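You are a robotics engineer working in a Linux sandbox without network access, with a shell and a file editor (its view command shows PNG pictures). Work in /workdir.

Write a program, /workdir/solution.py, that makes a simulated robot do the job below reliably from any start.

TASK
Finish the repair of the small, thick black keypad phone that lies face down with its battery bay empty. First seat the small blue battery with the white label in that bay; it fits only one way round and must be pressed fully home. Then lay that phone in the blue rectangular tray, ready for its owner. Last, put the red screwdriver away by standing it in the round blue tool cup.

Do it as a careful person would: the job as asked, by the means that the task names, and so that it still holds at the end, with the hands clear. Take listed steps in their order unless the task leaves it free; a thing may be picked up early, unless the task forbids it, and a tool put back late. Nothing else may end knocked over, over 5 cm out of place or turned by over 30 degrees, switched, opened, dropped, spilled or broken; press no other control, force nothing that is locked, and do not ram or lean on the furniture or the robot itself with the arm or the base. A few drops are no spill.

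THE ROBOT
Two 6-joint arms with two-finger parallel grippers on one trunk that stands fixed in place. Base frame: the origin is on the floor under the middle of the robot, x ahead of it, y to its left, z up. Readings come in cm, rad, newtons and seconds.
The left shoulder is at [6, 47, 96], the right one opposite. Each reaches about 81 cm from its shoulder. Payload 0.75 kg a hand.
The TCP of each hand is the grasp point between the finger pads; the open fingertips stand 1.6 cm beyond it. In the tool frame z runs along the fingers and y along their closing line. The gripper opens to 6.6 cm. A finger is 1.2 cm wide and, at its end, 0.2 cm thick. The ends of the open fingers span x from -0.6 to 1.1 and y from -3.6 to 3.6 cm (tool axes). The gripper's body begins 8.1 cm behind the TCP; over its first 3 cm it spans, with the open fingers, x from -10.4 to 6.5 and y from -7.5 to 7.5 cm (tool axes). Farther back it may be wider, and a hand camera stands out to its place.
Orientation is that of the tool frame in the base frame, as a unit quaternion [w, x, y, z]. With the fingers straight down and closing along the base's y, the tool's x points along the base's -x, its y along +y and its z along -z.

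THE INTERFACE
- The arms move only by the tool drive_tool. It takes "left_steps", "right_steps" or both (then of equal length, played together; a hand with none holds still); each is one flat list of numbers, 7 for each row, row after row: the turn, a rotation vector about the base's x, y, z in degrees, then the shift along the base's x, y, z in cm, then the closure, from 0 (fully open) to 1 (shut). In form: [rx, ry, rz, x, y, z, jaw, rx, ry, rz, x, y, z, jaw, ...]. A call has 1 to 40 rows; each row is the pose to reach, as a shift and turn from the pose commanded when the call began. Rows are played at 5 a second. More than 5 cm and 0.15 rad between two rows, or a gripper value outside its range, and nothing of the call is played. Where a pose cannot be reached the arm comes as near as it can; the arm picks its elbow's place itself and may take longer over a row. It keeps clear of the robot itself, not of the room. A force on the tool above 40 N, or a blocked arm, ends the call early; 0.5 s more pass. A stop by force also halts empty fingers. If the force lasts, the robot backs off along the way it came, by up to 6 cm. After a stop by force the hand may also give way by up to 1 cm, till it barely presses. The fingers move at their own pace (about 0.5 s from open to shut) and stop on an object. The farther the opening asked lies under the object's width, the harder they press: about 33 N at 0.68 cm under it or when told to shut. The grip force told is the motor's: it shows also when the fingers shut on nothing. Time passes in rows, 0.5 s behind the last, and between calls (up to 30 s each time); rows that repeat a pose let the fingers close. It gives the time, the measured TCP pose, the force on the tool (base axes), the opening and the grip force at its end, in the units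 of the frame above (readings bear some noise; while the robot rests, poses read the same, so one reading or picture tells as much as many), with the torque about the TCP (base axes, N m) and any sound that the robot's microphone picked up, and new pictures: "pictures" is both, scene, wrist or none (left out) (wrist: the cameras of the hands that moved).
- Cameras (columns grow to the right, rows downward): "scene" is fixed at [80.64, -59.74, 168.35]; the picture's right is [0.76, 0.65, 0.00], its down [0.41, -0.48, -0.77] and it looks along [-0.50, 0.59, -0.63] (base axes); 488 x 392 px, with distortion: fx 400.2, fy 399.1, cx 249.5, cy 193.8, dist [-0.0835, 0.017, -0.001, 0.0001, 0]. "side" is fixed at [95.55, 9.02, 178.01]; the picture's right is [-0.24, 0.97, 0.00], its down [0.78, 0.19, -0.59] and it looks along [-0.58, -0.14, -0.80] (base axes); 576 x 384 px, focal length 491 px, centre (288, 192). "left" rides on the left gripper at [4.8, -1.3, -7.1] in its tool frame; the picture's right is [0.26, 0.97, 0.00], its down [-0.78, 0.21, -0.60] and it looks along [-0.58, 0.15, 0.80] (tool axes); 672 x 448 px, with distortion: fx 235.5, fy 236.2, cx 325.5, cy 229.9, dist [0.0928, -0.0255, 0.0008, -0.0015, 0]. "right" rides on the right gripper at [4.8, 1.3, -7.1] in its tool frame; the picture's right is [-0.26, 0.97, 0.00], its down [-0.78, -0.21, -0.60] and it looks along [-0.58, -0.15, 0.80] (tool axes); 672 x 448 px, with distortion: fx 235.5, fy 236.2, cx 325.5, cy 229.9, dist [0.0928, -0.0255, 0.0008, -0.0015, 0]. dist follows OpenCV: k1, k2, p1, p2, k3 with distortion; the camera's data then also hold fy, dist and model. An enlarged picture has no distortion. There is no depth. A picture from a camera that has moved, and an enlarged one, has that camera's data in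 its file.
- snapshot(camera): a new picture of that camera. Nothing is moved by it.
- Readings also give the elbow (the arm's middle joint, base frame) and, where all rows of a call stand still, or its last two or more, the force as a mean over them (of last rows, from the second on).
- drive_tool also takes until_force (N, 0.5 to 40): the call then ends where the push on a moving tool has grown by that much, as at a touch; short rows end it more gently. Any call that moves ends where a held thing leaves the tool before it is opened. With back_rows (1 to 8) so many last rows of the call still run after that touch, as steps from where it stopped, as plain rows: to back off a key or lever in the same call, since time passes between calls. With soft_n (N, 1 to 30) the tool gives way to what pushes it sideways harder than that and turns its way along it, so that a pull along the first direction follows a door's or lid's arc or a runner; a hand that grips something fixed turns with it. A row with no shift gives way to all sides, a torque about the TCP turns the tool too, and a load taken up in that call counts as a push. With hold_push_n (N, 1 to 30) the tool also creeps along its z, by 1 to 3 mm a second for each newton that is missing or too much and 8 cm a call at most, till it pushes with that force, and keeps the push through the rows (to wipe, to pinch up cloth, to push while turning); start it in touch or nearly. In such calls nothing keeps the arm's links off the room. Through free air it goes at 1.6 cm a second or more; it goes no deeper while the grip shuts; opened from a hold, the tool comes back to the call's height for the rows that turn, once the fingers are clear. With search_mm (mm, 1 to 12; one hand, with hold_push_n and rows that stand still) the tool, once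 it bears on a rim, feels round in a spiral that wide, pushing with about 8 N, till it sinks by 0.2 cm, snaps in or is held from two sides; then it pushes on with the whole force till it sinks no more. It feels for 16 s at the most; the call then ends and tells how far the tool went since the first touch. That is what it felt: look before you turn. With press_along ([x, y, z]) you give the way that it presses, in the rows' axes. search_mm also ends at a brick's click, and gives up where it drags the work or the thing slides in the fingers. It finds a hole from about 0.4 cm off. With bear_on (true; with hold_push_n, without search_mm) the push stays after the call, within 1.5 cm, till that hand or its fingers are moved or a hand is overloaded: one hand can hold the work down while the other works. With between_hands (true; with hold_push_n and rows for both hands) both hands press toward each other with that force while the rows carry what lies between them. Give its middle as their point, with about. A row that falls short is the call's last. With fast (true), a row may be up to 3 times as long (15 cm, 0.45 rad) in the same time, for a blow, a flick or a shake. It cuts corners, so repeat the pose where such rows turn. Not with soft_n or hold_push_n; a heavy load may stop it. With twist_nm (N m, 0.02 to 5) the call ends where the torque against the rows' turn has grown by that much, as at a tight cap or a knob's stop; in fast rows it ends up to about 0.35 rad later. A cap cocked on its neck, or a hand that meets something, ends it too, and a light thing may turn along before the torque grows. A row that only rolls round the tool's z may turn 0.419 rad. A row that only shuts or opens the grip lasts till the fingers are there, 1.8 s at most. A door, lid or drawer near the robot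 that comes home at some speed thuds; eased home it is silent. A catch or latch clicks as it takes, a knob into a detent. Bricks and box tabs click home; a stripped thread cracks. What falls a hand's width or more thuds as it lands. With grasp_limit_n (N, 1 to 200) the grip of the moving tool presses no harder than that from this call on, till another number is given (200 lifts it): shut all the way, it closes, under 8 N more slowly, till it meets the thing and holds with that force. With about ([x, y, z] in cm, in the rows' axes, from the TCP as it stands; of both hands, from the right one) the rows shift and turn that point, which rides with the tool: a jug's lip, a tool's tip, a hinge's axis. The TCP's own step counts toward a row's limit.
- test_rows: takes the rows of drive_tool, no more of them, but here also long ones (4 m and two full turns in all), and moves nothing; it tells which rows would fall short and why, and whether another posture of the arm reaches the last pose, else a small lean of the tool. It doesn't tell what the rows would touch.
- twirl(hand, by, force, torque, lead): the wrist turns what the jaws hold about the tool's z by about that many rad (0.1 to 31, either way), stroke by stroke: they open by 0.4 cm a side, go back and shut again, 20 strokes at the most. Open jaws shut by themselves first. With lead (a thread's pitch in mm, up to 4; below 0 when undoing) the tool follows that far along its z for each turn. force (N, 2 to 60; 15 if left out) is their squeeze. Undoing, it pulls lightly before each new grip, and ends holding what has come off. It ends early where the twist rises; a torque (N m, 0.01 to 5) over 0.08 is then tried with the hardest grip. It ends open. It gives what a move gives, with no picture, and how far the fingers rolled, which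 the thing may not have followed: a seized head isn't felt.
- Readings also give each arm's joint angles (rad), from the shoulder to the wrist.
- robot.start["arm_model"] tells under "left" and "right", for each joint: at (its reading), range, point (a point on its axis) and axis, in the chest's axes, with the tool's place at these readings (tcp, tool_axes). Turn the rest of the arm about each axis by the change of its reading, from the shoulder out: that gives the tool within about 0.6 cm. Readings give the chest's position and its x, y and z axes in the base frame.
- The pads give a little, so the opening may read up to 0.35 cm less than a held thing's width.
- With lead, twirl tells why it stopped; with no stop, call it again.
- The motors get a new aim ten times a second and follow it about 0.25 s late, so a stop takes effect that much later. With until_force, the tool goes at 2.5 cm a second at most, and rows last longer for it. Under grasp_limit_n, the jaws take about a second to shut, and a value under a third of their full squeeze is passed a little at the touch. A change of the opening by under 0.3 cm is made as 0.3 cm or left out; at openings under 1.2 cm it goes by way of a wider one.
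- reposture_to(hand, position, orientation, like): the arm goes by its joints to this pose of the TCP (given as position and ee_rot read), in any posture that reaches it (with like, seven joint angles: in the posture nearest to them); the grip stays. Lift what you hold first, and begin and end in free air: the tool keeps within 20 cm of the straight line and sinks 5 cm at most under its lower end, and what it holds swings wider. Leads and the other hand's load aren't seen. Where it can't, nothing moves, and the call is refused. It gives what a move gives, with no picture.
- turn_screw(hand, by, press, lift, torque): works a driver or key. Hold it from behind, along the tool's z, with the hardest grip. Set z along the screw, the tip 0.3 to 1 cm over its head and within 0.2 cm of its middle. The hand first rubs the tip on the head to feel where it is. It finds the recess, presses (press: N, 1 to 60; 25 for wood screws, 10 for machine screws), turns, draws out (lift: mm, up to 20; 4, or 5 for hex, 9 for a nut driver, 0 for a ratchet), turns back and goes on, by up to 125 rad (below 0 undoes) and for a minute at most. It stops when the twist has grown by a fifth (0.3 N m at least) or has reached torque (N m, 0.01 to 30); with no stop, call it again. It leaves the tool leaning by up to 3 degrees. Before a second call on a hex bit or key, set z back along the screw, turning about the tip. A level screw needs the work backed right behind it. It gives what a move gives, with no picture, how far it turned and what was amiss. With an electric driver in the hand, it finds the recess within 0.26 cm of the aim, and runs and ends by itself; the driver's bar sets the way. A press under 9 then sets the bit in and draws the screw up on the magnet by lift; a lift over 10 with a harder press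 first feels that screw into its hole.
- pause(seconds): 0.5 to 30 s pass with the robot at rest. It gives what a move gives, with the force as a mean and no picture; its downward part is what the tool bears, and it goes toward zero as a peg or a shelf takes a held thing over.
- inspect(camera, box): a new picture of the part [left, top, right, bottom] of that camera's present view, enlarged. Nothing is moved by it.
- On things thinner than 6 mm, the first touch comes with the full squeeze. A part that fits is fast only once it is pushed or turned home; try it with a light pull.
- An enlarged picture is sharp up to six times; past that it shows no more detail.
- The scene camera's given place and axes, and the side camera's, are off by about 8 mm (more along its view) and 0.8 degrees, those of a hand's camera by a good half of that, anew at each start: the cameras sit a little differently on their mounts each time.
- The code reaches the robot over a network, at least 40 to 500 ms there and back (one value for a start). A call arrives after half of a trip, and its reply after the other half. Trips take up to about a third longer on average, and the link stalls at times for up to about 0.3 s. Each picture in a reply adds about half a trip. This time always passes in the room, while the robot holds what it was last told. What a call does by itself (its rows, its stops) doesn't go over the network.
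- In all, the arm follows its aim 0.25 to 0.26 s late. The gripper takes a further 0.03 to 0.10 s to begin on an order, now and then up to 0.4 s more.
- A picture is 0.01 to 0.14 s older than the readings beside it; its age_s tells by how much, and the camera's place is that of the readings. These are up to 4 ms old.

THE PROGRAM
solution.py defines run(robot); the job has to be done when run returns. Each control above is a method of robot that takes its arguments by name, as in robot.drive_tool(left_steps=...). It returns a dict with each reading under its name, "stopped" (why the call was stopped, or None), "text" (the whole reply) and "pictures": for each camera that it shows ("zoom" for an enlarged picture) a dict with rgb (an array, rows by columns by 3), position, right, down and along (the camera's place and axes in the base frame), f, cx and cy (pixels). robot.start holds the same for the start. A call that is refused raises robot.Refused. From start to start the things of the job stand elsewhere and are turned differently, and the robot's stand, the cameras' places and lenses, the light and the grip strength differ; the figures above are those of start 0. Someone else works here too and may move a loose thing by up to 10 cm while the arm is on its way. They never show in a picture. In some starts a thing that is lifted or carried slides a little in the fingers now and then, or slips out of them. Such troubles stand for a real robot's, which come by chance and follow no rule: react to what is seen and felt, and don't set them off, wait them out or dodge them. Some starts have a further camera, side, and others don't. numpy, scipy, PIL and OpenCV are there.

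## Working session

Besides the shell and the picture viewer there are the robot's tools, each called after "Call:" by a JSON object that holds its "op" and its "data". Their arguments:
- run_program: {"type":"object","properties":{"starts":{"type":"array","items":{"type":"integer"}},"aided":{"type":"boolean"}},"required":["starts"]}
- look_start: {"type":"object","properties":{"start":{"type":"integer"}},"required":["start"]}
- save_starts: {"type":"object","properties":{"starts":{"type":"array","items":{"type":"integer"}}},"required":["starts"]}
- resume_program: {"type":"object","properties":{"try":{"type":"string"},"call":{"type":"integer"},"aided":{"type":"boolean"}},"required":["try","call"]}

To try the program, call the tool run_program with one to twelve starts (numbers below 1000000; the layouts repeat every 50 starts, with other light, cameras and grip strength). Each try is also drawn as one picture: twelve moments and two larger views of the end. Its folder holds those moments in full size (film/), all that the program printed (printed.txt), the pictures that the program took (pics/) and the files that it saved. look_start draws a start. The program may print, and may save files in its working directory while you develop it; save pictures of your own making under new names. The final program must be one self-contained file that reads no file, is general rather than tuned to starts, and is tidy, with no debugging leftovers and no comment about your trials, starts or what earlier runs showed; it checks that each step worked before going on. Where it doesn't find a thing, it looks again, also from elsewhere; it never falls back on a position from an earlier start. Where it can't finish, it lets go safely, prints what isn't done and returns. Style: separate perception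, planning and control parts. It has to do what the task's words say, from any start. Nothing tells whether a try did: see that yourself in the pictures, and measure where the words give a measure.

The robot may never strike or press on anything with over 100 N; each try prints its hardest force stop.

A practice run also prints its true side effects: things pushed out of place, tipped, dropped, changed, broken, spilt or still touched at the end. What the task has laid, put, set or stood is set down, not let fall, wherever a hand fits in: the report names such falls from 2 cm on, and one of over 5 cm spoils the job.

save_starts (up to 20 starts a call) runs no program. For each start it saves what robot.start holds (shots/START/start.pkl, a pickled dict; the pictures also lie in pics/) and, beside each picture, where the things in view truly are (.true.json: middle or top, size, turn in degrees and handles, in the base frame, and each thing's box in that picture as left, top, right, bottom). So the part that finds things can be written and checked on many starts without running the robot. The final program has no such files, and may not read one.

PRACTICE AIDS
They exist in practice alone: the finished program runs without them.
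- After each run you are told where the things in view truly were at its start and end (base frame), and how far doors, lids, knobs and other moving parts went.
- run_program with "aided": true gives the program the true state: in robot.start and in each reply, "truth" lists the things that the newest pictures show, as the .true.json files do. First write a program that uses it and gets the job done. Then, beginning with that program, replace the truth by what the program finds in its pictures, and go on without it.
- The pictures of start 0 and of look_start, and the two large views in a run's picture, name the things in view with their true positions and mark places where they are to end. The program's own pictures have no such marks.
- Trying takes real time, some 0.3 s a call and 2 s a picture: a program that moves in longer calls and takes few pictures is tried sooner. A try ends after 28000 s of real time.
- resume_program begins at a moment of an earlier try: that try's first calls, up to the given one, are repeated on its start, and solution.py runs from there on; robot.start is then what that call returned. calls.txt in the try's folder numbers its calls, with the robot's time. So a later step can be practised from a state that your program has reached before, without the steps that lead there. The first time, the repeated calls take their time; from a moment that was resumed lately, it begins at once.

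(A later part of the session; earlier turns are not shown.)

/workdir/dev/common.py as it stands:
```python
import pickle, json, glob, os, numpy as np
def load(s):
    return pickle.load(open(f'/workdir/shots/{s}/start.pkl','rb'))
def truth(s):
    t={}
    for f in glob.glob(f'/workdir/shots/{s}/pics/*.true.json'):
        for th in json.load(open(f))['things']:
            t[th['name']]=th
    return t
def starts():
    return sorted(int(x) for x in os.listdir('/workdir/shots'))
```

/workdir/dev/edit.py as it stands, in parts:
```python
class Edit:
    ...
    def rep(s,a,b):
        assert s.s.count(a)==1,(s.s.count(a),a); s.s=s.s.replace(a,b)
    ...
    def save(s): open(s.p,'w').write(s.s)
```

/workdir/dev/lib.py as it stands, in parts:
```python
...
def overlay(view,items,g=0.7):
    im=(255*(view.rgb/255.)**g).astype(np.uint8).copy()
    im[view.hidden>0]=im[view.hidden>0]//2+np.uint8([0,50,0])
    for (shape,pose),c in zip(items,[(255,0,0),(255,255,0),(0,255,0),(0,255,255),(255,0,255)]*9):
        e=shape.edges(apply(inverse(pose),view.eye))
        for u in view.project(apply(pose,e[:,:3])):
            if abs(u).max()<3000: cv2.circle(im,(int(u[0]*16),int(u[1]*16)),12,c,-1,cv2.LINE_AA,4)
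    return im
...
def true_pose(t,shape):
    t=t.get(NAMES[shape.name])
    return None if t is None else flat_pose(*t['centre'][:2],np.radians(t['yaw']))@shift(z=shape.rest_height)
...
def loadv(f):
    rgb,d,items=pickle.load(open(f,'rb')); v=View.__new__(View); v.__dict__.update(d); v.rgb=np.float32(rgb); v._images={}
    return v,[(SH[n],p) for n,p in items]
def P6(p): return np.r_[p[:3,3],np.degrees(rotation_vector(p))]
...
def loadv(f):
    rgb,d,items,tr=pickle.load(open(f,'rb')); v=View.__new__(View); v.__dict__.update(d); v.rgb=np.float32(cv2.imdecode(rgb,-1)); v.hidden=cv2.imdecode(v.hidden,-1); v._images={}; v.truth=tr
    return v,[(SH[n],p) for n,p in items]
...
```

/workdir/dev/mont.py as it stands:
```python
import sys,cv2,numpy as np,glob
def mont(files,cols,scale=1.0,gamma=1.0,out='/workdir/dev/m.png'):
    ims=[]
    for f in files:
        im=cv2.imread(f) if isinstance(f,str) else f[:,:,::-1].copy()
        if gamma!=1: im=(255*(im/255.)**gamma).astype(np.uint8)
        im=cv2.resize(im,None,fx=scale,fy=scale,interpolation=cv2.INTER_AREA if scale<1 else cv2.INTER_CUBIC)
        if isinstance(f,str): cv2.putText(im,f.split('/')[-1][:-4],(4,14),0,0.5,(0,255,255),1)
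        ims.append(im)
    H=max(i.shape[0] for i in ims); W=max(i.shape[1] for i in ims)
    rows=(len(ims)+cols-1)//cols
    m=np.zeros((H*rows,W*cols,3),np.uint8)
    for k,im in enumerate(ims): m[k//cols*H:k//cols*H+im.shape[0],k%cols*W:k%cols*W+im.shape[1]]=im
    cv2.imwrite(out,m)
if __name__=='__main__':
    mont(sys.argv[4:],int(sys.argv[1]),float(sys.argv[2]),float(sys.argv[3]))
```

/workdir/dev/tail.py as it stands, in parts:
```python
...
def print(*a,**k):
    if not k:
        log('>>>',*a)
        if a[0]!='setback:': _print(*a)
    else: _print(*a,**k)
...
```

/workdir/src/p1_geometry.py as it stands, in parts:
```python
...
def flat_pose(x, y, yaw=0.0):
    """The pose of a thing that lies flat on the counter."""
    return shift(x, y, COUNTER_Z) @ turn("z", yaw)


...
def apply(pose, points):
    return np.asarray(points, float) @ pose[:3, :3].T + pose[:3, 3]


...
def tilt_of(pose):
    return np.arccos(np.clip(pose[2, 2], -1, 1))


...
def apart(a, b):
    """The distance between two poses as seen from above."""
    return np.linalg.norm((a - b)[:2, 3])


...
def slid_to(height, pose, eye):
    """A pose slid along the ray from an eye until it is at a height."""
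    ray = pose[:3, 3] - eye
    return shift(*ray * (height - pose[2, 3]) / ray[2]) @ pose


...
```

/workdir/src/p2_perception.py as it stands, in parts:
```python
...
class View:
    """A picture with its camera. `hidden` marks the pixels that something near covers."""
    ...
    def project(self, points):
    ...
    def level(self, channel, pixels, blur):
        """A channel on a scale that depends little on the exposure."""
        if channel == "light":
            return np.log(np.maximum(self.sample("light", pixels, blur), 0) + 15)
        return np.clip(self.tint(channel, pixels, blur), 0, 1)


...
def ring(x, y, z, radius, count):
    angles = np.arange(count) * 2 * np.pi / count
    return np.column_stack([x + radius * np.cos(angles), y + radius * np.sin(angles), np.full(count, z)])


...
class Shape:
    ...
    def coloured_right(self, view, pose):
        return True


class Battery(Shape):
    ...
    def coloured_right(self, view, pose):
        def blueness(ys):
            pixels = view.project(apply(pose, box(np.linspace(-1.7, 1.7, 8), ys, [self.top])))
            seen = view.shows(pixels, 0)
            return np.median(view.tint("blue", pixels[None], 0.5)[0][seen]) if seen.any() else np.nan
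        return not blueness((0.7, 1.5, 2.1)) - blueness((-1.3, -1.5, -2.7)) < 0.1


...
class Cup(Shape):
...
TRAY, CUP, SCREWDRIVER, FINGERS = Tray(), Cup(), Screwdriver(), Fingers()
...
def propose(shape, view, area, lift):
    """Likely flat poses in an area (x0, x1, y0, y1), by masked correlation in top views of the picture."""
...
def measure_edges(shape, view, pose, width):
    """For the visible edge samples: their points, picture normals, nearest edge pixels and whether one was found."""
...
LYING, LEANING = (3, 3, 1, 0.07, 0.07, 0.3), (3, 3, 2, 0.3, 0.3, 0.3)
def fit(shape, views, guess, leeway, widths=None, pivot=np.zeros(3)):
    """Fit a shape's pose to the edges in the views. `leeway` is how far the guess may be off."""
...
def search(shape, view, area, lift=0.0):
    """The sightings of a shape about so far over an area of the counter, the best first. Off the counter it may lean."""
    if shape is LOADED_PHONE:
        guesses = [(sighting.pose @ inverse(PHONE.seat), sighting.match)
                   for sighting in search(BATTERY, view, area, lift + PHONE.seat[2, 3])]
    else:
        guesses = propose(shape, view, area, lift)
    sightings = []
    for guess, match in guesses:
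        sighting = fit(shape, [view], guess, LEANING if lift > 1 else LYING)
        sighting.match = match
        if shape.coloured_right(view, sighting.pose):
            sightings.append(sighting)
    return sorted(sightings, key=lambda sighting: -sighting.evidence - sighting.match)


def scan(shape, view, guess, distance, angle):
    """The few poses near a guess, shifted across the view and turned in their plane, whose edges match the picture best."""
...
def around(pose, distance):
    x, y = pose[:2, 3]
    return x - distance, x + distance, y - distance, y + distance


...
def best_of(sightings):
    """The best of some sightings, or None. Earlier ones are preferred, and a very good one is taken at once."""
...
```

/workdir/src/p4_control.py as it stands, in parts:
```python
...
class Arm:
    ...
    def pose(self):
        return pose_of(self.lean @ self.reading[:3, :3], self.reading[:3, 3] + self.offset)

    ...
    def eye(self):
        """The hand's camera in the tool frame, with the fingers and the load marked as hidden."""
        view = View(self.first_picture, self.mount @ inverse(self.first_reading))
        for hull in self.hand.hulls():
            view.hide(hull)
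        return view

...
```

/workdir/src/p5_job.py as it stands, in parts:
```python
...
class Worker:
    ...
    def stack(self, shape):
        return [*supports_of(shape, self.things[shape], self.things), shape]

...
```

```bash
cd /workdir; ls runs/040_start338/pics | grep png | tail -40; tail -30 runs/040_start338/log.txt; cat dev/tail.py | head -80
```

```text
251_zoom.png
252_zoom.png
253_zoom.png
254_zoom.png
255_zoom.png
256_zoom.png
257_zoom.png
258_zoom.png
259_zoom.png
260_zoom.png
261_scene.png
262_zoom.png
263_zoom.png
264_zoom.png
265_zoom.png
266_zoom.png
267_zoom.png
268_zoom.png
269_zoom.png
270_zoom.png
273_left.png
277_left.png
278_zoom.png
279_zoom.png
280_zoom.png
281_zoom.png
284_left.png
285_zoom.png
286_zoom.png
287_zoom.png
290_left.png
295_right.png
296_zoom.png
297_zoom.png
298_zoom.png
301_right.png
304_right.png
308_right.png
309_zoom.png
310_zoom.png
229  459.2 v086_Screwd_FAIL doubt 2.0
230  459.2 v087_Screwd_FAIL doubt 2.0
231  459.2 v088_Screwd_FAIL doubt 2.0
232  459.2 v089_Screwd_FAIL doubt 2.0
233  459.2 v090_Screwd_FAIL doubt 2.0
234  459.2 v091_Screwd_FAIL doubt 2.0
239  498.1   travel left [ 32.    28.19 110.  ] err [-0.03 -0.01 -0.4 ] 1.1 q [-0.64 -0.04  1.56  0.01  1.46 -0.76]
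242  507.4   travel left [ 32.    9.4 110. ] err [-0.07  0.05  0.08] 0.5 q [-1.    0.42  0.99  0.08  1.56 -1.12]
244  507.4 v092_Screwd_FAIL doubt 2.0
245  507.4 v093_Screwd_FAIL doubt 2.0
246  507.4 v094_Screwd_FAIL doubt 2.0
247  507.4 v095_Screwd_FAIL doubt 2.0
249  519.6   travel left [ 42.   14.1 110. ] err [-0.01  0.11  0.02] 0.3 q [-0.75  0.54  0.82  0.03  1.6  -0.87]
251  519.6 v096_Screwd_FAIL doubt 2.0
252  519.6 v097_Screwd_FAIL doubt 2.0
253  519.6 v098_Screwd_FAIL doubt 2.0
255  532.0   travel left [ 44.    30.54 110.  ] err [0.23 0.08 0.04] 0.7 q [-0.38  0.27  1.2  -0.04  1.5  -0.51]
257  539.3   travel left [ 25.    40.88 113.  ] err [ 0.01 -0.06  0.39] 0.4 q [-0.18 -0.3   1.65 -0.14  1.81 -0.33]
259  544.6   travel right [ 32.   -28.21 110.  ] err [-0.06 -0.02 -0.31] 0.9 q [ 0.71 -0.03  1.52 -0.14  1.51  0.64]
261  544.6 v099_Screwd_FAIL doubt 2.0
262  544.6 v100_Screwd_FAIL doubt 2.0
263  544.6 v101_Screwd_FAIL doubt 2.0
265  558.0   travel right [ 32.   -9.4 110. ] err [ 0.05 -0.08 -0.01] 0.5 q [ 1.05  0.48  0.89 -0.2   1.67  0.95]
268  564.9 FORCE right [-13.1, -13.0, -12.3]
268  564.9   travel right [ 42.  -14.1 110. ] err [-0.04 -0.03  0.18] 0.7 q [ 0.8   0.58  0.72 -0.15  1.69  0.72]
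271  573.3   travel right [ 44.   -30.56 110.  ] err [ 0.14  0.13 -0.15] 0.4 q [ 0.45  0.26  1.18 -0.09  1.5   0.38]
273  573.3 v102_Screwd_FAIL doubt 2.0
274  573.3 v103_Screwd_FAIL doubt 2.0
274  573.3 >>> setback: cannot find the screwdriver
274  573.3 >>> FAILED


import pickle, time, sys, traceback
np.set_printoptions(suppress=True,precision=2,linewidth=170)
LOG=open('log.txt','w'); CLK=[0.0,0]; TRUTH={}
def log(*a): print('%3d %6.1f'%(CLK[1],CLK[0]),*a,file=LOG,flush=True)
NAMES={'battery':'blue battery','phone':'keypad phone','phone with its battery':'keypad phone','tray':'blue parts tray','cup':'blue tool cup','screwdriver':'red screwdriver'}
def P6(p): return np.r_[p[:3,3],np.degrees(rotation_vector(p))]
def terr(shape,p):
    t=TRUTH.get(NAMES[shape.name])
    if not t: return ''
    return 'TRUE err (%.1f %.1f %.1f) foot %.1f'%(p[0,3]-t['centre'][0],p[1,3]-t['centre'][1],(np.degrees(yaw_of(p))-t['yaw']+180)%360-180,t['foot_top_z'][0])
COUNT=[0]
def keep(view,items,tag):
    COUNT[0]+=1; n='v%03d_%s'%(COUNT[0],tag)
    pickle.dump((cv2.imencode('.png',np.uint8(view.rgb))[1],{k:(v if k!='hidden' else cv2.imencode('.png',v)[1]) for k,v in view.__dict__.items() if k not in('rgb','_images')},[(type(s).__name__,p) for s,p in items],dict(TRUTH)),open(n+'.pkl','wb'))
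    return n
class Spy:
    def __init__(s,robot): s.robot=robot; s.start=robot.start; s.Refused=robot.Refused; TRUTH.update({t['name']:t for t in robot.start.get('truth',[])})
    def __getattr__(s,n):
        def f(**kw):
            CLK[1]+=1
            r=getattr(s.robot,n)(**kw); CLK[0]=r.get('clock',CLK[0])
            TRUTH.update({t['name']:t for t in r.get('truth',[])})
            if r.get('stopped'): log('STOPPED',r['stopped'])
            if 'heard:' in r['text']: log('HEARD',r['text'].partition('heard:')[2].split('\n')[0])
            for side in ('left','right'):
                f=r.get(side+'_wrist_force')
                if f is not None and side+'_steps' in kw and abs(f[2])>11: log('FORCE',side,f)
            return r
        return f
def wrap(owner,name,after):
    f=globals()[name] if owner is None else getattr(owner,name)
    def g(*a,**k):
        r=f(*a,**k); after(r,*a,**k); return r
    if owner is None: globals()[name]=g
    else: setattr(owner,name,g)
def _rec(r,shape,view,guess,doubt):
    n=keep(view,[(shape,r.pose if r else guess),(shape,guess)],type(shape).__name__[:6]+('' if r else '_FAIL'))
    log(n,'doubt',doubt,*(('sup %.2f seen %.2f'%(r.support,r.seen),'delta',P6(inverse(guess)@r.pose),terr(shape,r.pose)) if r else ()))
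wrap(None,'recognise',_rec)
def _held(r,shape,view,guess,pivot):
    n=keep(view,[(shape,r.pose if r else guess),(shape,guess)],'held'+('' if r else '_FAIL'))
    log(n,*(('sup %.2f seen %.2f'%(r.support,r.seen),'delta',P6(inverse(guess)@r.pose)) if r else ()))
wrap(None,'recognise_held',_held)
def _hang(r,view,guess,pivot):
    n=keep(view,[(SCREWDRIVER,r.pose if r else guess),(SCREWDRIVER,guess)],'hang'+('' if r else '_FAIL'))
    log(n,*(('sup %.2f'%r.support,'delta',P6(inverse(guess)@r.pose)) if r else ()))
wrap(None,'recognise_hanging',_hang)
wrap(None,'find_fingers',lambda r,v:log('fingers %.2f'%r.support,P6(r.pose)))
wrap(None,'red_in_cup',lambda r,v,c:log(keep(v,[(CUP,c)],'red'),'red',r))
wrap(None,'viewpoint',lambda r,arm,shown,work,*a:log('  viewpoint',[s.name[:7] for s in shown],None if r is None else (r-work)[:3,3]))
wrap(None,'plan_detour',lambda r,*a:log('detour',None if r[0] is None else P6(r[0]),r[1]))
wrap(Lookout,'accept',lambda r,l,arm,*a:log('  lean',arm.side,np.degrees(Rotation.from_matrix(arm.lean).as_rotvec()),'dz %.2f'%arm.offset[2]))
wrap(Arm,'settle',lambda r,arm,t,*a,**k:log('  settle',(arm.pose-t)[:3,3],'%.1f'%np.degrees(gap(arm.pose,t)[1]),'h %.2f'%height_of(arm.pose,arm.hand)))
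wrap(Arm,'travel',lambda r,arm,t,*a:log('  travel',arm.side,t[:3,3],'err',(arm.pose-t)[:3,3],'%.1f'%np.degrees(gap(arm.pose,t)[1]),'q',arm.kinematics.joints(arm.reading)))
wrap(Arm,'set_opening',lambda r,arm,o:log('  GRIP',arm.hand.opening) if o==0 else None)
wrap(Arm,'press',lambda r,arm,f,*a:log('PRESS',f,arm.snap_heard,'h %.2f'%height_of(arm.pose,arm.hand)))
wrap(Arm,'slide',lambda r,arm,t,*a:log('    slide',(arm.pose-t)[:3,3],'%.1f'%np.degrees(gap(arm.pose,t)[1])))
wrap(None,'in_bay',lambda r,o:log('BAY',r,P6(o)))
wrap(None,'in_tray',lambda r,t:log('TRAY',r,P6(inverse(t[TRAY])@t[LOADED_PHONE])))
wrap(Lookout,'was_moved',lambda r,l,s:log('  watch',[s.name] if r else []))
wrap(None,'plan_drag',lambda r,arm,tool,shape,things,g:log('DRAG',shape.name,r,P6(things[shape]),'tilt %.0f'%np.degrees(tilt_of(things[shape]))))
wrap(Worker,'let_go',lambda r,*a:log('LET GO'))
wrap(Worker,'plan',lambda r,w,shape,*a:log('PLAN',shape.name,r.arm.side,'cost %.1f'%r.cost,'y %.1f tilt %.0f roll %.0f'%(apply(r.hold,FINGERTIP)[1],-np.degrees(np.arcsin(r.hold[2,0])),np.degrees(np.arcsin(r.hold[2,1]))),'cam %+d'%np.sign(r.hold[1,0]),'goal tilt %.0f'%np.degrees(np.arccos(-(r.goal@r.hold)[2,2]))))
_print=print
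def print(*a,**k):
    if not k:
        log('>>>',*a)
        if a[0]!='setback:': _print(*a)
    else: _print(*a,**k)
_run=run
def run(robot):
    try: _run(Spy(robot))
    except Exception: log(traceback.format_exc()); raise
```

```bash
cd /workdir; grep -n -A12 "LET GO" runs/040_start338/log.txt | tail -30; ls runs/040_start338/pics | grep png | sed -n 30,70p | tr '\n' ' '; sed -n 85,100p runs/040_start338/calls.txt | cut -c1-200
```

```text
46: 37  101.2 LET GO
47- 38  103.8     slide [ 0.03 -0.22 -0.36] 0.5
48- 38  103.8 PLAN screwdriver left cost 3.2 y -4.4 tilt 0 roll 0 cam +1 goal tilt 82
49- 39  105.7   viewpoint ['screwdr'] [0. 0. 4.]
50- 40  110.2   travel left [45.4  10.74 95.65] err [-0.11  0.11  0.73] 0.9 q [-0.74  0.84  0.71 -0.02  1.56 -0.84]
51- 41  110.2 v012_Screwd doubt 2.0610056709491316 sup 1.00 seen 0.88 delta [-0.52  0.3   0.03  4.82  0.13 -0.47] TRUE err (-0.6 0.2 -0.3) foot 89.9
52- 41  110.2   lean left [ 1.74 -4.8  -4.8 ] dz -0.15
53- 43  110.2 v013_Cup doubt 2.0 sup 0.91 seen 1.00 delta [ 0.04  0.16  0.45 -0.57  0.04  1.53] TRUE err (1.8 0.5 78.6) foot 90.0
54- 43  110.2   watch []
55- 45  110.2 v014_Tray doubt 2.0 sup 0.93 seen 0.92 delta [ 0.17 -0.06  0.24  0.25 -1.52 -0.11] TRUE err (1.7 0.5 179.8) foot 90.0
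56- 45  110.2   watch []
57- 45  110.2 PLAN screwdriver left cost 3.5 y -4.4 tilt 0 roll 0 cam +1 goal tilt 82
58- 46  114.6   viewpoint ['screwdr'] [0.  0.  1.5]
--
98: 76  171.9 LET GO
99- 77  173.8     slide [ 0.07 -0.11 -0.91] 0.8
100- 78  175.4     slide [0.06 0.03 0.  ] 0.4
101- 79  181.8     slide [ 0.12 -0.18  0.53] 0.6
102- 81  192.5   travel left [ 25.    40.88 113.  ] err [0.23 0.18 1.35] 1.9 q [-0.17 -0.28  1.6  -0.13  1.85 -0.35]
103- 82  192.5 >>> setback: the screwdriver is not in the cup
104- 88  194.4 v028_Screwd_FAIL doubt 2.0
105- 89  194.4 v029_Screwd_FAIL doubt 2.0
106- 90  194.4 v030_Screwd_FAIL doubt 2.0
107- 91  194.4 v031_Screwd_FAIL doubt 2.0
108- 92  194.4 v032_Screwd_FAIL doubt 2.0
109- 93  194.4 v033_Screwd_FAIL doubt 2.0
110- 97  194.4 v034_Screwd_FAIL doubt 2.0
073_zoom.png 076_zoom.png 078_zoom.png 081_zoom.png 082_zoom.png 083_zoom.png 084_zoom.png 088_zoom.png 089_zoom.png 090_zoom.png 103_zoom.png 105_zoom.png 106_left.png 107_zoom.png 108_scene.png 109_zoom.png 110_zoom.png 111_zoom.png 112_zoom.png 113_zoom.png 114_zoom.png 115_zoom.png 117_zoom.png 118_zoom.png 119_zoom.png 120_zoom.png 121_scene.png 122_zoom.png 123_zoom.png 124_zoom.png 125_zoom.png 126_zoom.png 127_zoom.png 128_zoom.png 132_left.png 136_left.png 137_zoom.png 138_zoom.png 139_zoom.png 140_zoom.png 141_zoom.png 85 195.2 s snapshot
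86 196.1 s inspect
87 197.3 s snapshot
88 198.6 s inspect
89 199.8 s inspect
90 202.1 s inspect
91 203.5 s inspect
92 205.7 s inspect
93 206.9 s inspect
94 208.1 s inspect
95 209.7 s inspect
96 211.2 s inspect
97 212.0 s inspect
98 214.0 s inspect
99 215.2 s snapshot
100 216.6 s inspect
```

```bash
cd /workdir; sed -n 70,87p runs/040_start338/calls.txt | cut -c1-120; cd dev; python - <<'E'
from lib import *
from PIL import Image
run='/workdir/runs/040_start338/pics/'
def pic(n):
    d=json.load(open(run+n+'.json')); d['rgb']=np.array(Image.open(run+n+'.png').convert('RGB')); return d
ims=[]
for n in ('090_zoom','103_zoom','105_zoom'):
    p=pic(n); print(n,p['position'],p['f']); ims.append(p['rgb'])
mont(ims,3,1.0)
E
```

```text
70 163.4 s inspect
71 163.9 s inspect
72 164.4 s inspect
73 166.6 s drive_tool
74 168.5 s drive_tool
75 170.6 s drive_tool
76 171.9 s drive_tool
77 173.8 s drive_tool
78 175.4 s drive_tool
79 181.8 s drive_tool
80 190.6 s drive_tool
81 192.5 s drive_tool
82 192.8 s inspect
83 194.4 s drive_tool
84 194.8 s inspect
85 195.2 s snapshot
86 196.1 s inspect
87 197.3 s snapshot
090_zoom [76.1, 41.0, 166.99] 1663.7
103_zoom [76.1, 41.0, 166.99] 969.3
105_zoom [76.1, 41.0, 166.99] 969.3
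```

View /workdir/dev/m.png

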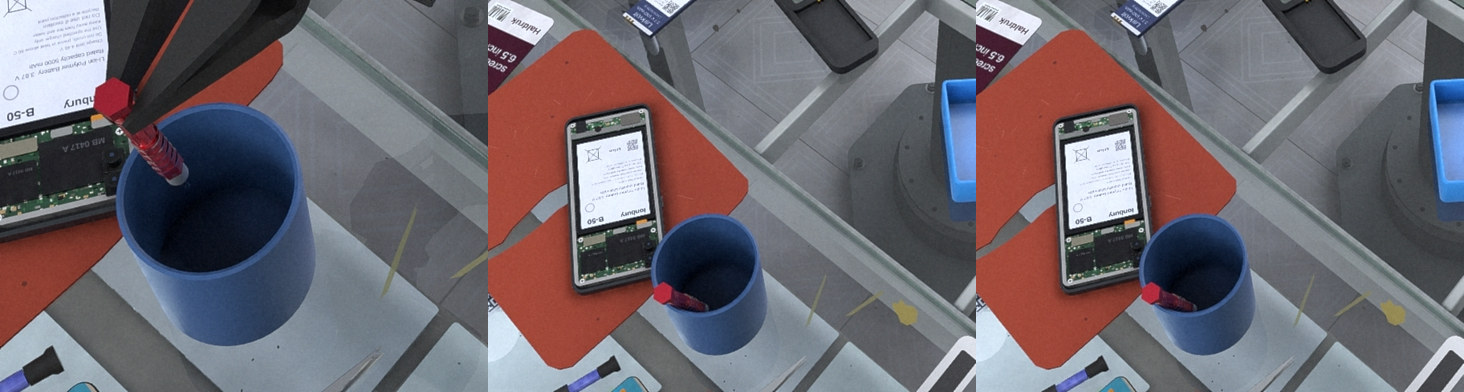

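```bash
cd /workdir/dev; cat lib.py | head -40; grep -n "Cup" ../runs/040_start338/log.txt | head -12; python - <<'E'
from lib import *
from PIL import Image
run='/workdir/runs/040_start338/pics/'
def pic(n):
    d=json.load(open(run+n+'.json')); d['rgb']=np.array(Image.open(run+n+'.png').convert('RGB')); return d
v=View(pic('103_zoom')); area=around(flat_pose(61.9,14.3),13)
Cup.least_match=0.1
print([(p[:2,3],round(m,2)) for p,m in propose(CUP,v,area,0)])
S=search(CUP,v,area); print([(s.pose[:3,3],round(s.support,2),round(s.seen,2),round(s.match,2)) for s in S])
for p,m in propose(CUP,v,area,0):
    s=fit(CUP,[v],p,LYING); print(s.pose[:3,3],s.support,CUP.coloured_right(v,s.pose))
    px=v.project(apply(s.pose,np.vstack([ring(0, 0, z, 2.6, 8) for z in (1, 4, 7.5)]))); print(v.level('blue',px[None],0.5))
E
```

```text
import glob
for f in sorted(glob.glob('/workdir/src/p*.py')): exec(compile(open(f).read(),f,'exec'))
import pickle, json, os, sys, time
from mont import mont
np.set_printoptions(suppress=True,precision=2,linewidth=170)
def overlay(view,items,g=0.7):
    im=(255*(view.rgb/255.)**g).astype(np.uint8).copy()
    im[view.hidden>0]=im[view.hidden>0]//2+np.uint8([0,50,0])
    for (shape,pose),c in zip(items,[(255,0,0),(255,255,0),(0,255,0),(0,255,255),(255,0,255)]*9):
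        e=shape.edges(apply(inverse(pose),view.eye))
        for u in view.project(apply(pose,e[:,:3])):
            if abs(u).max()<3000: cv2.circle(im,(int(u[0]*16),int(u[1]*16)),12,c,-1,cv2.LINE_AA,4)
    return im
NAMES={'battery':'blue battery','phone':'keypad phone','tray':'blue parts tray','cup':'blue tool cup','screwdriver':'red screwdriver'}
def true_pose(t,shape):
    t=t.get(NAMES[shape.name])
    return None if t is None else flat_pose(*t['centre'][:2],np.radians(t['yaw']))@shift(z=shape.rest_height)
SH={s.name:s for s in (BATTERY,PHONE,LOADED_PHONE,TRAY,CUP,SCREWDRIVER)}
def loadv(f):
    rgb,d,items=pickle.load(open(f,'rb')); v=View.__new__(View); v.__dict__.update(d); v.rgb=np.float32(rgb); v._images={}
    return v,[(SH[n],p) for n,p in items]
def P6(p): return np.r_[p[:3,3],np.degrees(rotation_vector(p))]
SH={type(s).__name__:s for s in (BATTERY,PHONE,PHONE_BACK,LOADED_PHONE,TRAY,CUP,SCREWDRIVER)}
def loadv(f):
    rgb,d,items,tr=pickle.load(open(f,'rb')); v=View.__new__(View); v.__dict__.update(d); v.rgb=np.float32(cv2.imdecode(rgb,-1)); v.hidden=cv2.imdecode(v.hidden,-1); v._images={}; v.truth=tr
    return v,[(SH[n],p) for n,p in items]
def detail(v,sh,pose,width=None,g=0.7):
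    im=(255*(v.rgb/255.)**g).astype(np.uint8).copy(); im[v.hidden>0]=im[v.hidden>0]//2+np.uint8([0,50,0])
    m=measure_edges(sh,v,pose,width or sh.search_widths[-1])
    if m is None: return im
    pts,nor,tg,found,rad=m[:5]; px=v.project(apply(pose,pts)); miss=np.sum((px-tg)*nor,1)/rad
    for u,f,mm in zip(px,found,miss):
        c=(0,255,0) if f and abs(mm)<0.45 else (255,160,0) if f else (255,0,0)
        cv2.circle(im,(int(u[0]*16),int(u[1]*16)),24,c,-1,cv2.LINE_AA,4)
    return im
12: 10   17.9 v004_Cup doubt 2.0 sup 0.94 seen 1.00 delta [ 0.26  0.33  1.09 -1.8   0.88 -0.73] TRUE err (1.7 0.4 97.3) foot 90.0
53: 43  110.2 v013_Cup doubt 2.0 sup 0.91 seen 1.00 delta [ 0.04  0.16  0.45 -0.57  0.04  1.53] TRUE err (1.8 0.5 78.6) foot 90.0
73: 58  135.7 v018_Cup doubt 2.0 sup 0.87 seen 0.91 delta [  1.21   0.42   1.67   0.06  -0.56 -12.38] TRUE err (1.7 0.3 84.9) foot 90.0
77: 60  144.4 v020_Cup doubt 4.141032579030348 sup 1.00 seen 0.72 delta [ 0.2  -0.46 -0.78  2.82 -1.45 -2.48] TRUE err (1.5 1.6 94.8) foot 90.0
81: 62  148.0 v021_Cup doubt 3.156544335880152 sup 0.89 seen 0.66 delta [-0.04  0.26  0.1  -0.51  0.11  0.48] TRUE err (1.1 1.1 97.8) foot 90.0
85: 65  154.3 v022_Cup doubt 2.0 sup 0.89 seen 0.86 delta [ 0.02  0.14  0.46 -0.85 -0.06 -0.56] TRUE err (1.7 0.5 69.7) foot 90.0
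88: 67  154.3 v024_Cup doubt 2.0 sup 0.95 seen 0.81 delta [ 0.53 -0.85  1.94 -0.28 -0.43 -3.05] TRUE err (1.7 0.4 94.3) foot 90.0
93: 71  163.2 v026_Cup doubt 2.0 sup 0.91 seen 0.81 delta [ 0.07  0.14  0.5  -0.7   0.45 -1.96] TRUE err (1.7 0.4 91.8) foot 90.0
179:215  459.2 v079_Cup doubt 2.0 sup 0.87 seen 1.00 delta [ 0.07  0.15  0.49 -0.6   0.24  0.78] TRUE err (1.8 0.5 88.2) foot 90.0
[(array([61.3, 10.5]), 0.52), (array([72.5,  9.7]), 0.21), (array([74.9,  5.3]), 0.14), (array([74.9,  1.7]), 0.13), (array([60.9, 24.1]), 0.12)]
[(array([60.53,  9.46, 90.03]), 0.21, np.float64(1.0), 0.52)]
[60.53  9.46 90.03] 0.20588235294117646 True
[[0.56 0.62 0.69 0.86 0.89 0.89 0.93 0.93 0.85 0.54 0.74 0.84 0.87 0.77 0.87 0.89 0.91 0.85 0.89 0.88 0.   0.   0.   0.  ]]
[73.17  8.61 90.04] 0.13157894736842105 False
[[0.15 0.51 0.14 0.14 0.14 0.   0.   0.15 0.16 0.07 0.15 0.04 0.   0.   0.   0.16 0.15 0.15 0.73 0.13 0.   0.   0.   0.16]]
[75.3   6.4  89.93] 0.07407407407407407 False
[[0.16 0.15 0.05 0.66 0.   0.   0.16 0.16 0.16 0.16 0.14 0.14 0.   0.   0.14 0.16 0.16 0.15 0.15 0.   0.   0.   0.14 0.15]]
[74.23  1.29 90.03] 0.02857142857142857 False
[[0.13 0.16 0.15 0.   0.   0.   0.19 0.13 0.14 0.13 0.15 0.   0.   0.   0.12 0.13 0.14 0.13 0.14 0.   0.   0.   0.   0.13]]
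[60.24 24.49 90.01] 0.09302325581395349 False
[[0.14 0.14 0.15 0.12 0.06 0.13 0.04 0.14 0.15 0.14 0.15 0.07 0.05 0.07 0.14 0.06 0.15 0.14 0.14 0.05 0.06 0.   0.14 0.16]]
```

```bash
cd /workdir/dev; python - <<'E'
from lib import *
from PIL import Image
run='/workdir/runs/040_start338/pics/'
def pic(n):
    d=json.load(open(run+n+'.json')); d['rgb']=np.array(Image.open(run+n+'.png').convert('RGB')); return d
v0,it=loadv('/workdir/runs/040_start338/v079_Cup.pkl'); print(it[0][1][:3,3], v0.truth['blue tool cup']['centre'])
v=View(pic('103_zoom')); area=around(flat_pose(61.9,14.3),13)
p,m=propose(CUP,v,area,0)[0]
s=fit(CUP,[v],p,LYING)
b=v.level('blue',np.stack(np.meshgrid(np.arange(v.size[0]),np.arange(v.size[1])),-1),0.5)
mont([overlay(v,[(CUP,p),(CUP,s.pose),(CUP,it[0][1])]),np.uint8(np.dstack([b]*3)*255)],2,1.5)
E
```

```text
[62.85 12.97 92.13] [61.1, 12.5, 94.3]
```

View /workdir/dev/m.png

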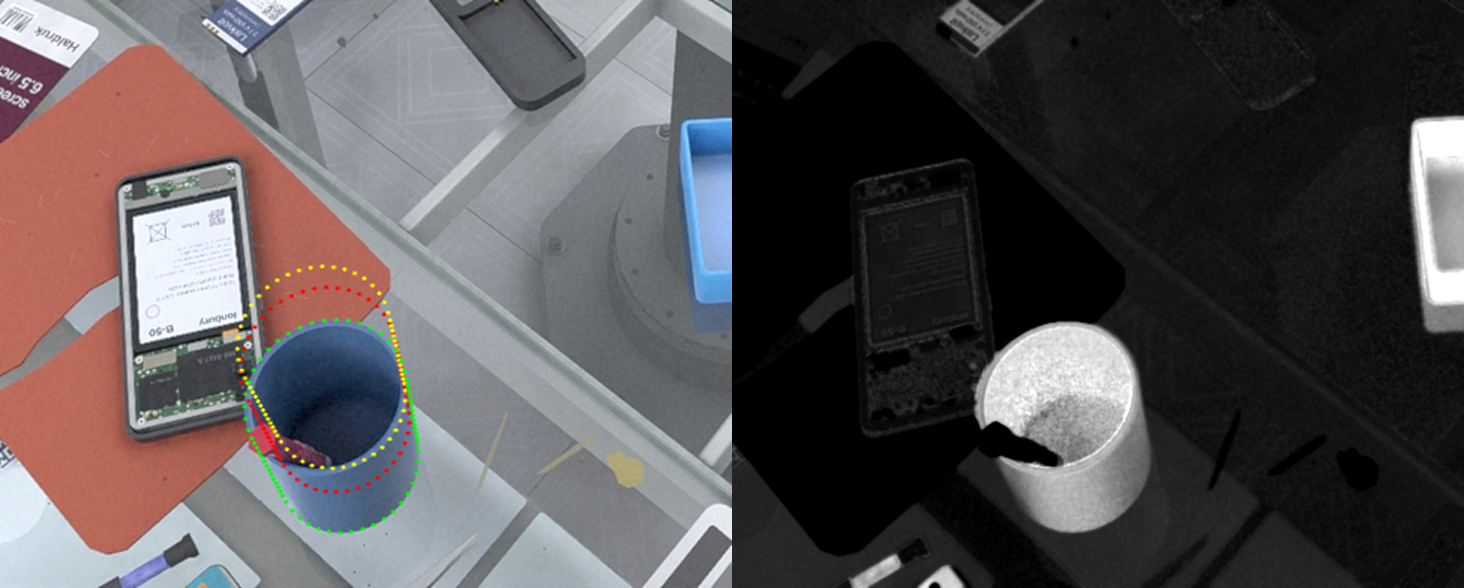

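```bash
cd /workdir/dev; cat edit.py; cat t_coarse.py | head -40; python - <<'E'
from edit import Edit
e=Edit('/workdir/src/p2_perception.py')
e.rep('''        sighting = fit(shape, [view], guess, LEANING if lift > 1 else LYING)
        sighting.match = match
''','''        starts = scan(shape, view, guess, 2.6, 0.0) if shape is CUP else []
        sighting = best_of([fit(shape, [view], guess, LEANING if lift > 1 else LYING),
                            *(fit(shape, [view], start, LYING, shape.search_widths[2:]) for start in starts)])
        sighting.match = match
''')
e.save()
E
python - <<'E'
import os; os.chdir('/workdir/dev')
from lib import *
from PIL import Image
run='/workdir/runs/040_start338/pics/'
def pic(n):
    d=json.load(open(run+n+'.json')); d['rgb']=np.array(Image.open(run+n+'.png').convert('RGB')); return d
v=View(pic('103_zoom')); area=around(flat_pose(61.9,14.3),13)
t=time.time();S=search(CUP,v,area); print([(s.pose[:3,3],round(s.support,2),round(s.seen,2),round(s.match,2)) for s in S],time.time()-t)
E
```

```text
class Edit:
    def __init__(s,p): s.p='/workdir/src/'+p; s.s=open(s.p).read()
    def rep(s,a,b):
        assert s.s.count(a)==1,(s.s.count(a),a); s.s=s.s.replace(a,b)
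    def span(s,a,b,new):
        i=s.s.index(a); j=len(s.s) if b is None else s.s.index(b,i+1); s.s=s.s[:i]+new+s.s[j:]
    def save(s): open(s.p,'w').write(s.s)
from lib import *
from common import *
from multiprocessing import Pool
def one(s):
    d=load(s); t=truth(s); out=[]
    for cam in ('scene','side'):
        v=View(d['pictures'][cam])
        for sh in (BATTERY,PHONE,TRAY,CUP,SCREWDRIVER):
            P=true_pose(t,sh); t0=time.time()
            r=search(sh,v,(22,72,-42,42)); res=[]
            for x in r:
                e=np.linalg.norm((x.pose-P)[:2,3]) if P is not None else -1
                a=(np.degrees(yaw_of(x.pose)-yaw_of(P))+180)%360-180 if P is not None else 0
                if sh is TRAY: a=(a+90)%180-90
                if sh is CUP: a=0
                res.append((e,a,x.match,x.support,x.pose[2,3]-90-sh.rest_height,np.degrees(tilt_of(x.pose))))
            out.append((s,cam,sh.name,res,time.time()-t0))
    return out
if __name__=='__main__':
    cv2.setNumThreads(1)
    with Pool(2) as p: O=sum(p.map(one,starts()[:int(sys.argv[1])]),[])
    pickle.dump(O,open('coarse.pkl','wb'))
    for n in NAMES:
        o=[x for x in O if x[2]==n]
        good=lambda r:r[0]<3.5 and abs(r[1])<15
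        top=[x[3][0] for x in o if x[3] and good(x[3][0])]; bad=[r for x in o for r in x[3] if r[0]>3.5]
        print(n,'top ok',len(top),'/',len(o),'time %.2f'%np.mean([x[4] for x in o]),'err',np.percentile([r[0] for r in top],[50,100]),'match',np.percentile([r[2] for r in top],[0,10,50]),'support',np.percentile([r[3] for r in top],[0,10,50]),'| false match',np.percentile([r[2] for r in bad]or[0],[50,100]),'support',np.percentile([r[3] for r in bad]or[0],[50,100]))
        print('    fails:',[(x[0],x[1][:2],np.round(x[3][0][:4],1).tolist() if x[3] else None) for x in o if not(x[3] and good(x[3][0]))][:14])
[(array([60.53,  9.46, 90.03]), 0.21, np.float64(1.0), 0.52)] 0.05378270149230957Traceback (most recent call last):
  File "<stdin>", line 2, in <module>
  File "/workdir/dev/edit.py", line 2, in __init__
    def __init__(s,p): s.p='/workdir/src/'+p; s.s=open(s.p).read()
                                                  ~~~~^^^^^
FileNotFoundError: [Errno 2] No such file or directory: '/workdir/src//workdir/src/p2_perception.py'
```

```bash
cd /workdir/dev; cat > t_cupall.py <<'E'
from lib import *
from common import *
from multiprocessing import Pool
def one(s):
    d=load(s); t=truth(s); out=[]
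    for cam in ('scene','side'):
        v=View(d['pictures'][cam]); P=true_pose(t,CUP); t0=time.time()
        r=search(CUP,v,(22,72,-44,48))
        out.append((s,cam,[(apart(slid_to(90,x.pose,v.eye),P),x.support,x.match) for x in r],time.time()-t0))
    return out
if __name__=='__main__':
    cv2.setNumThreads(1)
    with Pool(2) as p: O=sum(p.map(one,starts()),[])
    ok=[o for o in O if o[2] and o[2][0][0]<3.5 and o[2][0][1]>0.42]
    print(len(ok),len(O),np.mean([o[3] for o in O]),'sup',np.percentile([o[2][0][1] for o in ok],[0,10,50]))
    print([(o[0],o[1],np.round(o[2],2).tolist()) for o in O if o not in ok])
    print('false',sorted([round(r[1],2) for o in O for r in o[2] if r[0]>4])[-12:])
E
python t_cupall.py; python - <<'E'
from edit import Edit
e=Edit('p2_perception.py')
e.rep('''        sighting = fit(shape, [view], guess, LEANING if lift > 1 else LYING)
        sighting.match = match
''','''        starts = scan(shape, view, guess, 2.6, 0.0) if shape is CUP else []
        sighting = best_of([fit(shape, [view], guess, LEANING if lift > 1 else LYING),
                            *(fit(shape, [view], start, LYING, shape.search_widths[2:]) for start in starts)])
        sighting.match = match
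''')
e.save()
E
python t_cupall.py
python - <<'E'
from lib import *
from PIL import Image
run='/workdir/runs/040_start338/pics/'
def pic(n):
    d=json.load(open(run+n+'.json')); d['rgb']=np.array(Image.open(run+n+'.png').convert('RGB')); return d
v=View(pic('103_zoom')); area=around(flat_pose(61.9,14.3),13)
t=time.time();S=search(CUP,v,area); print([(s.pose[:3,3],round(s.support,2),round(s.seen,2),round(s.match,2)) for s in S],time.time()-t)
E
```

```text
100 100 0.09046533584594726 sup [0.66 0.87 0.99]
[]
false [0.4, 0.4, 0.4, 0.41, 0.44, 0.46, 0.47, 0.49, 0.5, 0.5, 0.57, 0.57]
100 100 0.20705575942993165 sup [0.66 0.88 0.99]
[]
false [0.44, 0.44, 0.46, 0.46, 0.49, 0.5, 0.5, 0.51, 0.57, 0.61, 0.61, 0.62]
[(array([60.53,  9.46, 90.03]), 0.21, np.float64(1.0), 0.52)] 0.13471174240112305
```

```bash
cd /workdir/dev; python - <<'E'
from lib import *
from PIL import Image
run='/workdir/runs/040_start338/pics/'
def pic(n):
    d=json.load(open(run+n+'.json')); d['rgb']=np.array(Image.open(run+n+'.png').convert('RGB')); return d
v=View(pic('103_zoom')); area=around(flat_pose(61.9,14.3),13)
p,m=propose(CUP,v,area,0)[0]
ims=[]
for st in scan(CUP,v,p,2.6,0.0):
    s=fit(CUP,[v],st,LYING,CUP.search_widths[2:]); print(st[:3,3],s.pose[:3,3],s.support,s.seen,s.evidence)
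    ims.append(overlay(v,[(CUP,st),(CUP,s.pose)])[150:,100:350])
mont(ims,4,1.5)
E
```

```text
[62.17 11.85 88.71] [62.57 12.23 89.74] 0.0 1.0 -0.4
[60.71 10.02 90.65] [60.5   9.72 90.65] 0.17647058823529413 1.0 -0.2235294117647059
[63.45  9.66 89.03] [63.28  9.71 89.13] 0.1323529411764706 1.0 -0.26764705882352946
[60.32 12.92 89.35] [60.27 13.33 89.53] 0.10294117647058823 1.0 -0.2970588235294118
```

View /workdir/dev/m.png

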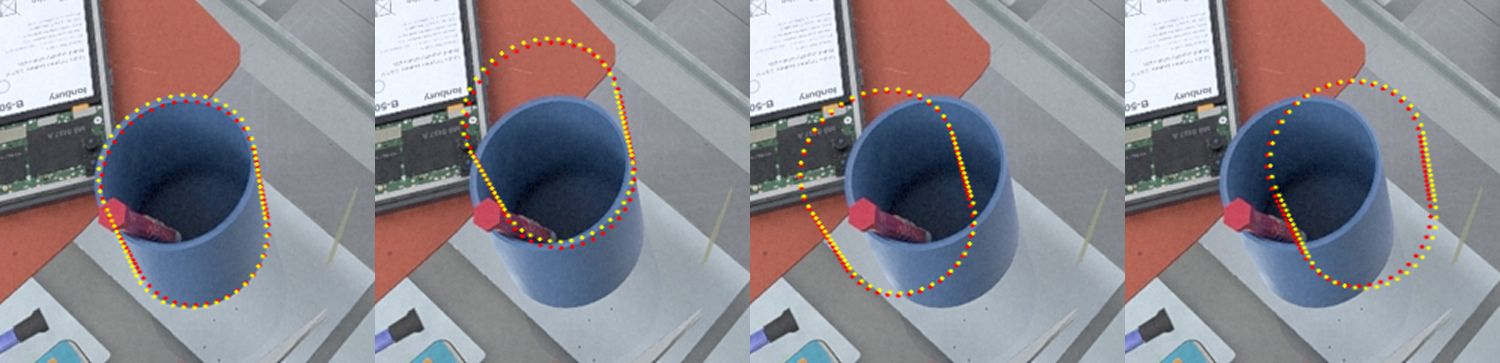

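```bash
cd /workdir/dev; python - <<'E'
from lib import *
import collections
for r in sorted(glob.glob('/workdir/runs/040_start*')):
    out=[]
    for f in sorted(glob.glob(r+'/v00[1-5]_*.pkl')):
        if 'FAIL' in f: continue
        v,it=loadv(f); sh,p=it[0]
        if v.eye[2]>140: out.append('%s %.1f'%(sh.name[:4],p[2,3]-90-sh.rest_height))
    print(r[-3:],out)
E
```

```text
009 ['batt -0.6', 'phon 0.1', 'tray -0.5', 'cup -0.2', 'scre -0.0']
227 ['batt -1.0', 'phon -0.4', 'tray -0.7', 'cup -0.4']
249 ['batt 0.7', 'phon 1.1', 'tray 0.7', 'cup 0.2', 'scre 0.5']
321 ['batt 0.2', 'phon 1.0', 'tray 0.2', 'cup 0.7', 'scre 0.3']
324 ['batt -1.4', 'phon -0.4', 'tray -1.1', 'cup -1.0', 'scre -0.3']
331 ['batt -0.5', 'phon 0.3', 'tray -1.5', 'cup -0.7', 'scre -0.7']
333 ['batt 0.1', 'phon 1.0', 'tray -0.1', 'cup 0.3', 'scre 0.2']
337 ['batt -0.8', 'phon -0.1', 'tray -1.0', 'cup -0.3', 'scre 0.2']
338 ['batt 1.4', 'phon 1.5', 'tray 1.7', 'cup 2.0', 'scre 0.3']
340 ['batt -0.2', 'phon 0.2', 'tray -0.9', 'cup -0.1', 'scre -0.0']
345 ['batt -0.6', 'phon -0.2', 'tray -1.6', 'cup -0.8', 'scre -0.8']
347 ['batt -0.1', 'phon 0.4', 'tray -0.3', 'tray -0.2', 'scre 0.3']
```

```bash
cd /workdir/dev; python - <<'E'
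from lib import *
from PIL import Image
run='/workdir/runs/040_start338/pics/'
def pic(n):
    d=json.load(open(run+n+'.json')); d['rgb']=np.array(Image.open(run+n+'.png').convert('RGB')); return d
v=View(pic('103_zoom')); area=around(flat_pose(61.9,14.3),13)
p,m=propose(CUP,v,area,0)[0]
st=scan(CUP,v,p,2.6,0.0)[0]
for w in (CUP.search_widths,CUP.search_widths[1:],CUP.search_widths[2:],(0.5,),(0.5,0.3),(0.5,0.3,0.2)):
    s=fit(CUP,[v],st,LYING,w); print(w,s.pose[:3,3],s.support, np.degrees(tilt_of(s.pose)))
s=fit(CUP,[v],st,LYING,CUP.search_widths[2:])
for w in (0.5,0.15):
    pts,nor,tg,found,rad=measure_edges(CUP,v,s.pose,w)[:5]; px=v.project(apply(s.pose,pts)); print(rad,found.mean(),np.sum((px-tg)*nor,1))
E
```

```text
(1.5, 1.0, 0.5, 0.3, 0.2, 0.15) [62.69 12.53 90.72] 0.0 1.9114597315404924
(1.0, 0.5, 0.3, 0.2, 0.15) [62.68 12.45 90.52] 0.5735294117647058 2.329953461913446
(0.5, 0.3, 0.2, 0.15) [62.57 12.23 89.74] 0.0 3.784655143226783
(0.5,) [62.52 12.23 89.69] 0.7794117647058824 3.465908582244888
(0.5, 0.3) [62.6  12.35 90.08] 0.6323529411764706 3.0690139359057524
(0.5, 0.3, 0.2) [62.58 12.28 89.88] 0.0 3.2939436501091786
6.552669797305127 0.8970588235294118 [-0.16 -0.2  -0.13 -0.09 -0.17  0.03  0.02 -0.36 -0.34  0.06 -0.3   0.56  0.91  1.05  1.45  2.07  1.89  1.65  1.55  1.48  1.48  1.34  1.38  0.98  0.44  0.62  0.9   1.
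  0.99  0.71  0.35 -0.03 -0.19 -0.35 -0.56 -0.37 -0.33 -0.39 -0.43 -0.07  0.05  0.22  0.33  0.52  0.42  0.94  1.62  2.12  2.63  2.98  3.84  4.39  5.73 -0.28  5.73  6.28
  6.28  2.14  2.14  2.02  1.87  1.54  1.24  0.97  0.75  0.63  0.27  0.04]
2.0 0.7794117647058824 [-0.11 -0.19 -0.17 -0.31 -0.14  0.12  0.   -0.63  0.17 -0.   -0.33  0.74  1.01  1.28  1.55  1.92  1.73  1.86  1.52  1.34  1.67  1.36  1.17  1.6   0.99  0.75  0.56  0.95
  0.76  0.42  0.42  0.04 -0.11 -0.27 -0.59 -0.56 -0.6  -0.17 -0.24 -0.21 -0.05  0.25  0.19  0.46  0.36  0.62  1.47  1.92  1.92  1.92  1.92  1.92 -0.28 -0.17  1.89 -0.49
  0.24  1.92  1.92  1.92  1.92  1.69  1.68  1.31  0.88  0.92  0.8   0.24]
```

```bash
cd /workdir/dev; python - <<'E'
from lib import *
import lib
from PIL import Image
run='/workdir/runs/040_start338/pics/'
def pic(n):
    d=json.load(open(run+n+'.json')); d['rgb']=np.array(Image.open(run+n+'.png').convert('RGB')); return d
v=View(pic('103_zoom')); area=around(flat_pose(61.9,14.3),13)
p,m=propose(CUP,v,area,0)[0]
st=scan(CUP,v,p,2.6,0.0)[0]
me=lib.measure_edges
def spy(sh,v,pose,w):
    r=me(sh,v,pose,w); pts,nor,tg,found,rad=r[:5]; px=v.project(apply(pose,pts)); m=np.sum((px-tg)*nor,1)/rad
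    print(w,len(pts),'found %.2f'%found.mean(),'ok %.2f'%np.mean(found&(abs(m)<.45)),P6(pose), np.isnan(m).sum(), np.isnan(nor).sum())
    return r
lib.measure_edges=spy
s=fit(CUP,[v],st,LYING,CUP.search_widths[2:]); print(s.support,P6(s.pose))
print(cv2.__version__)
E
```

```text
0.5 68 found 0.90 ok 0.47 [62.17 11.85 88.71  0.    0.    0.  ] 0 0
0.5 68 found 0.90 ok 0.85 [62.48 12.18 89.51  2.48 -2.54  3.17] 0 0
0.3 68 found 0.90 ok 0.75 [ 62.52  12.23  89.69   2.78  -2.08 -12.14] 0 0
0.3 68 found 0.91 ok 0.84 [62.57 12.3  89.92  2.17 -2.59 13.52] 0 0
0.2 68 found 0.88 ok 0.59 [62.6  12.35 90.08  1.53 -2.69 25.87] 0 0
0.2 68 found 0.87 ok 0.63 [62.64 12.38 90.26  1.38 -2.26  3.52] 0 0
0.15 68 found 0.87 ok 0.44 [62.58 12.28 89.88  1.8  -2.78 22.18] 0 0
0.15 68 found 0.76 ok 0.46 [62.54 12.16 89.49  3.07 -2.97 -4.  ] 0 0
0.0 [62.57 12.23 89.74  2.   -3.22 10.94]
4.12.0
```

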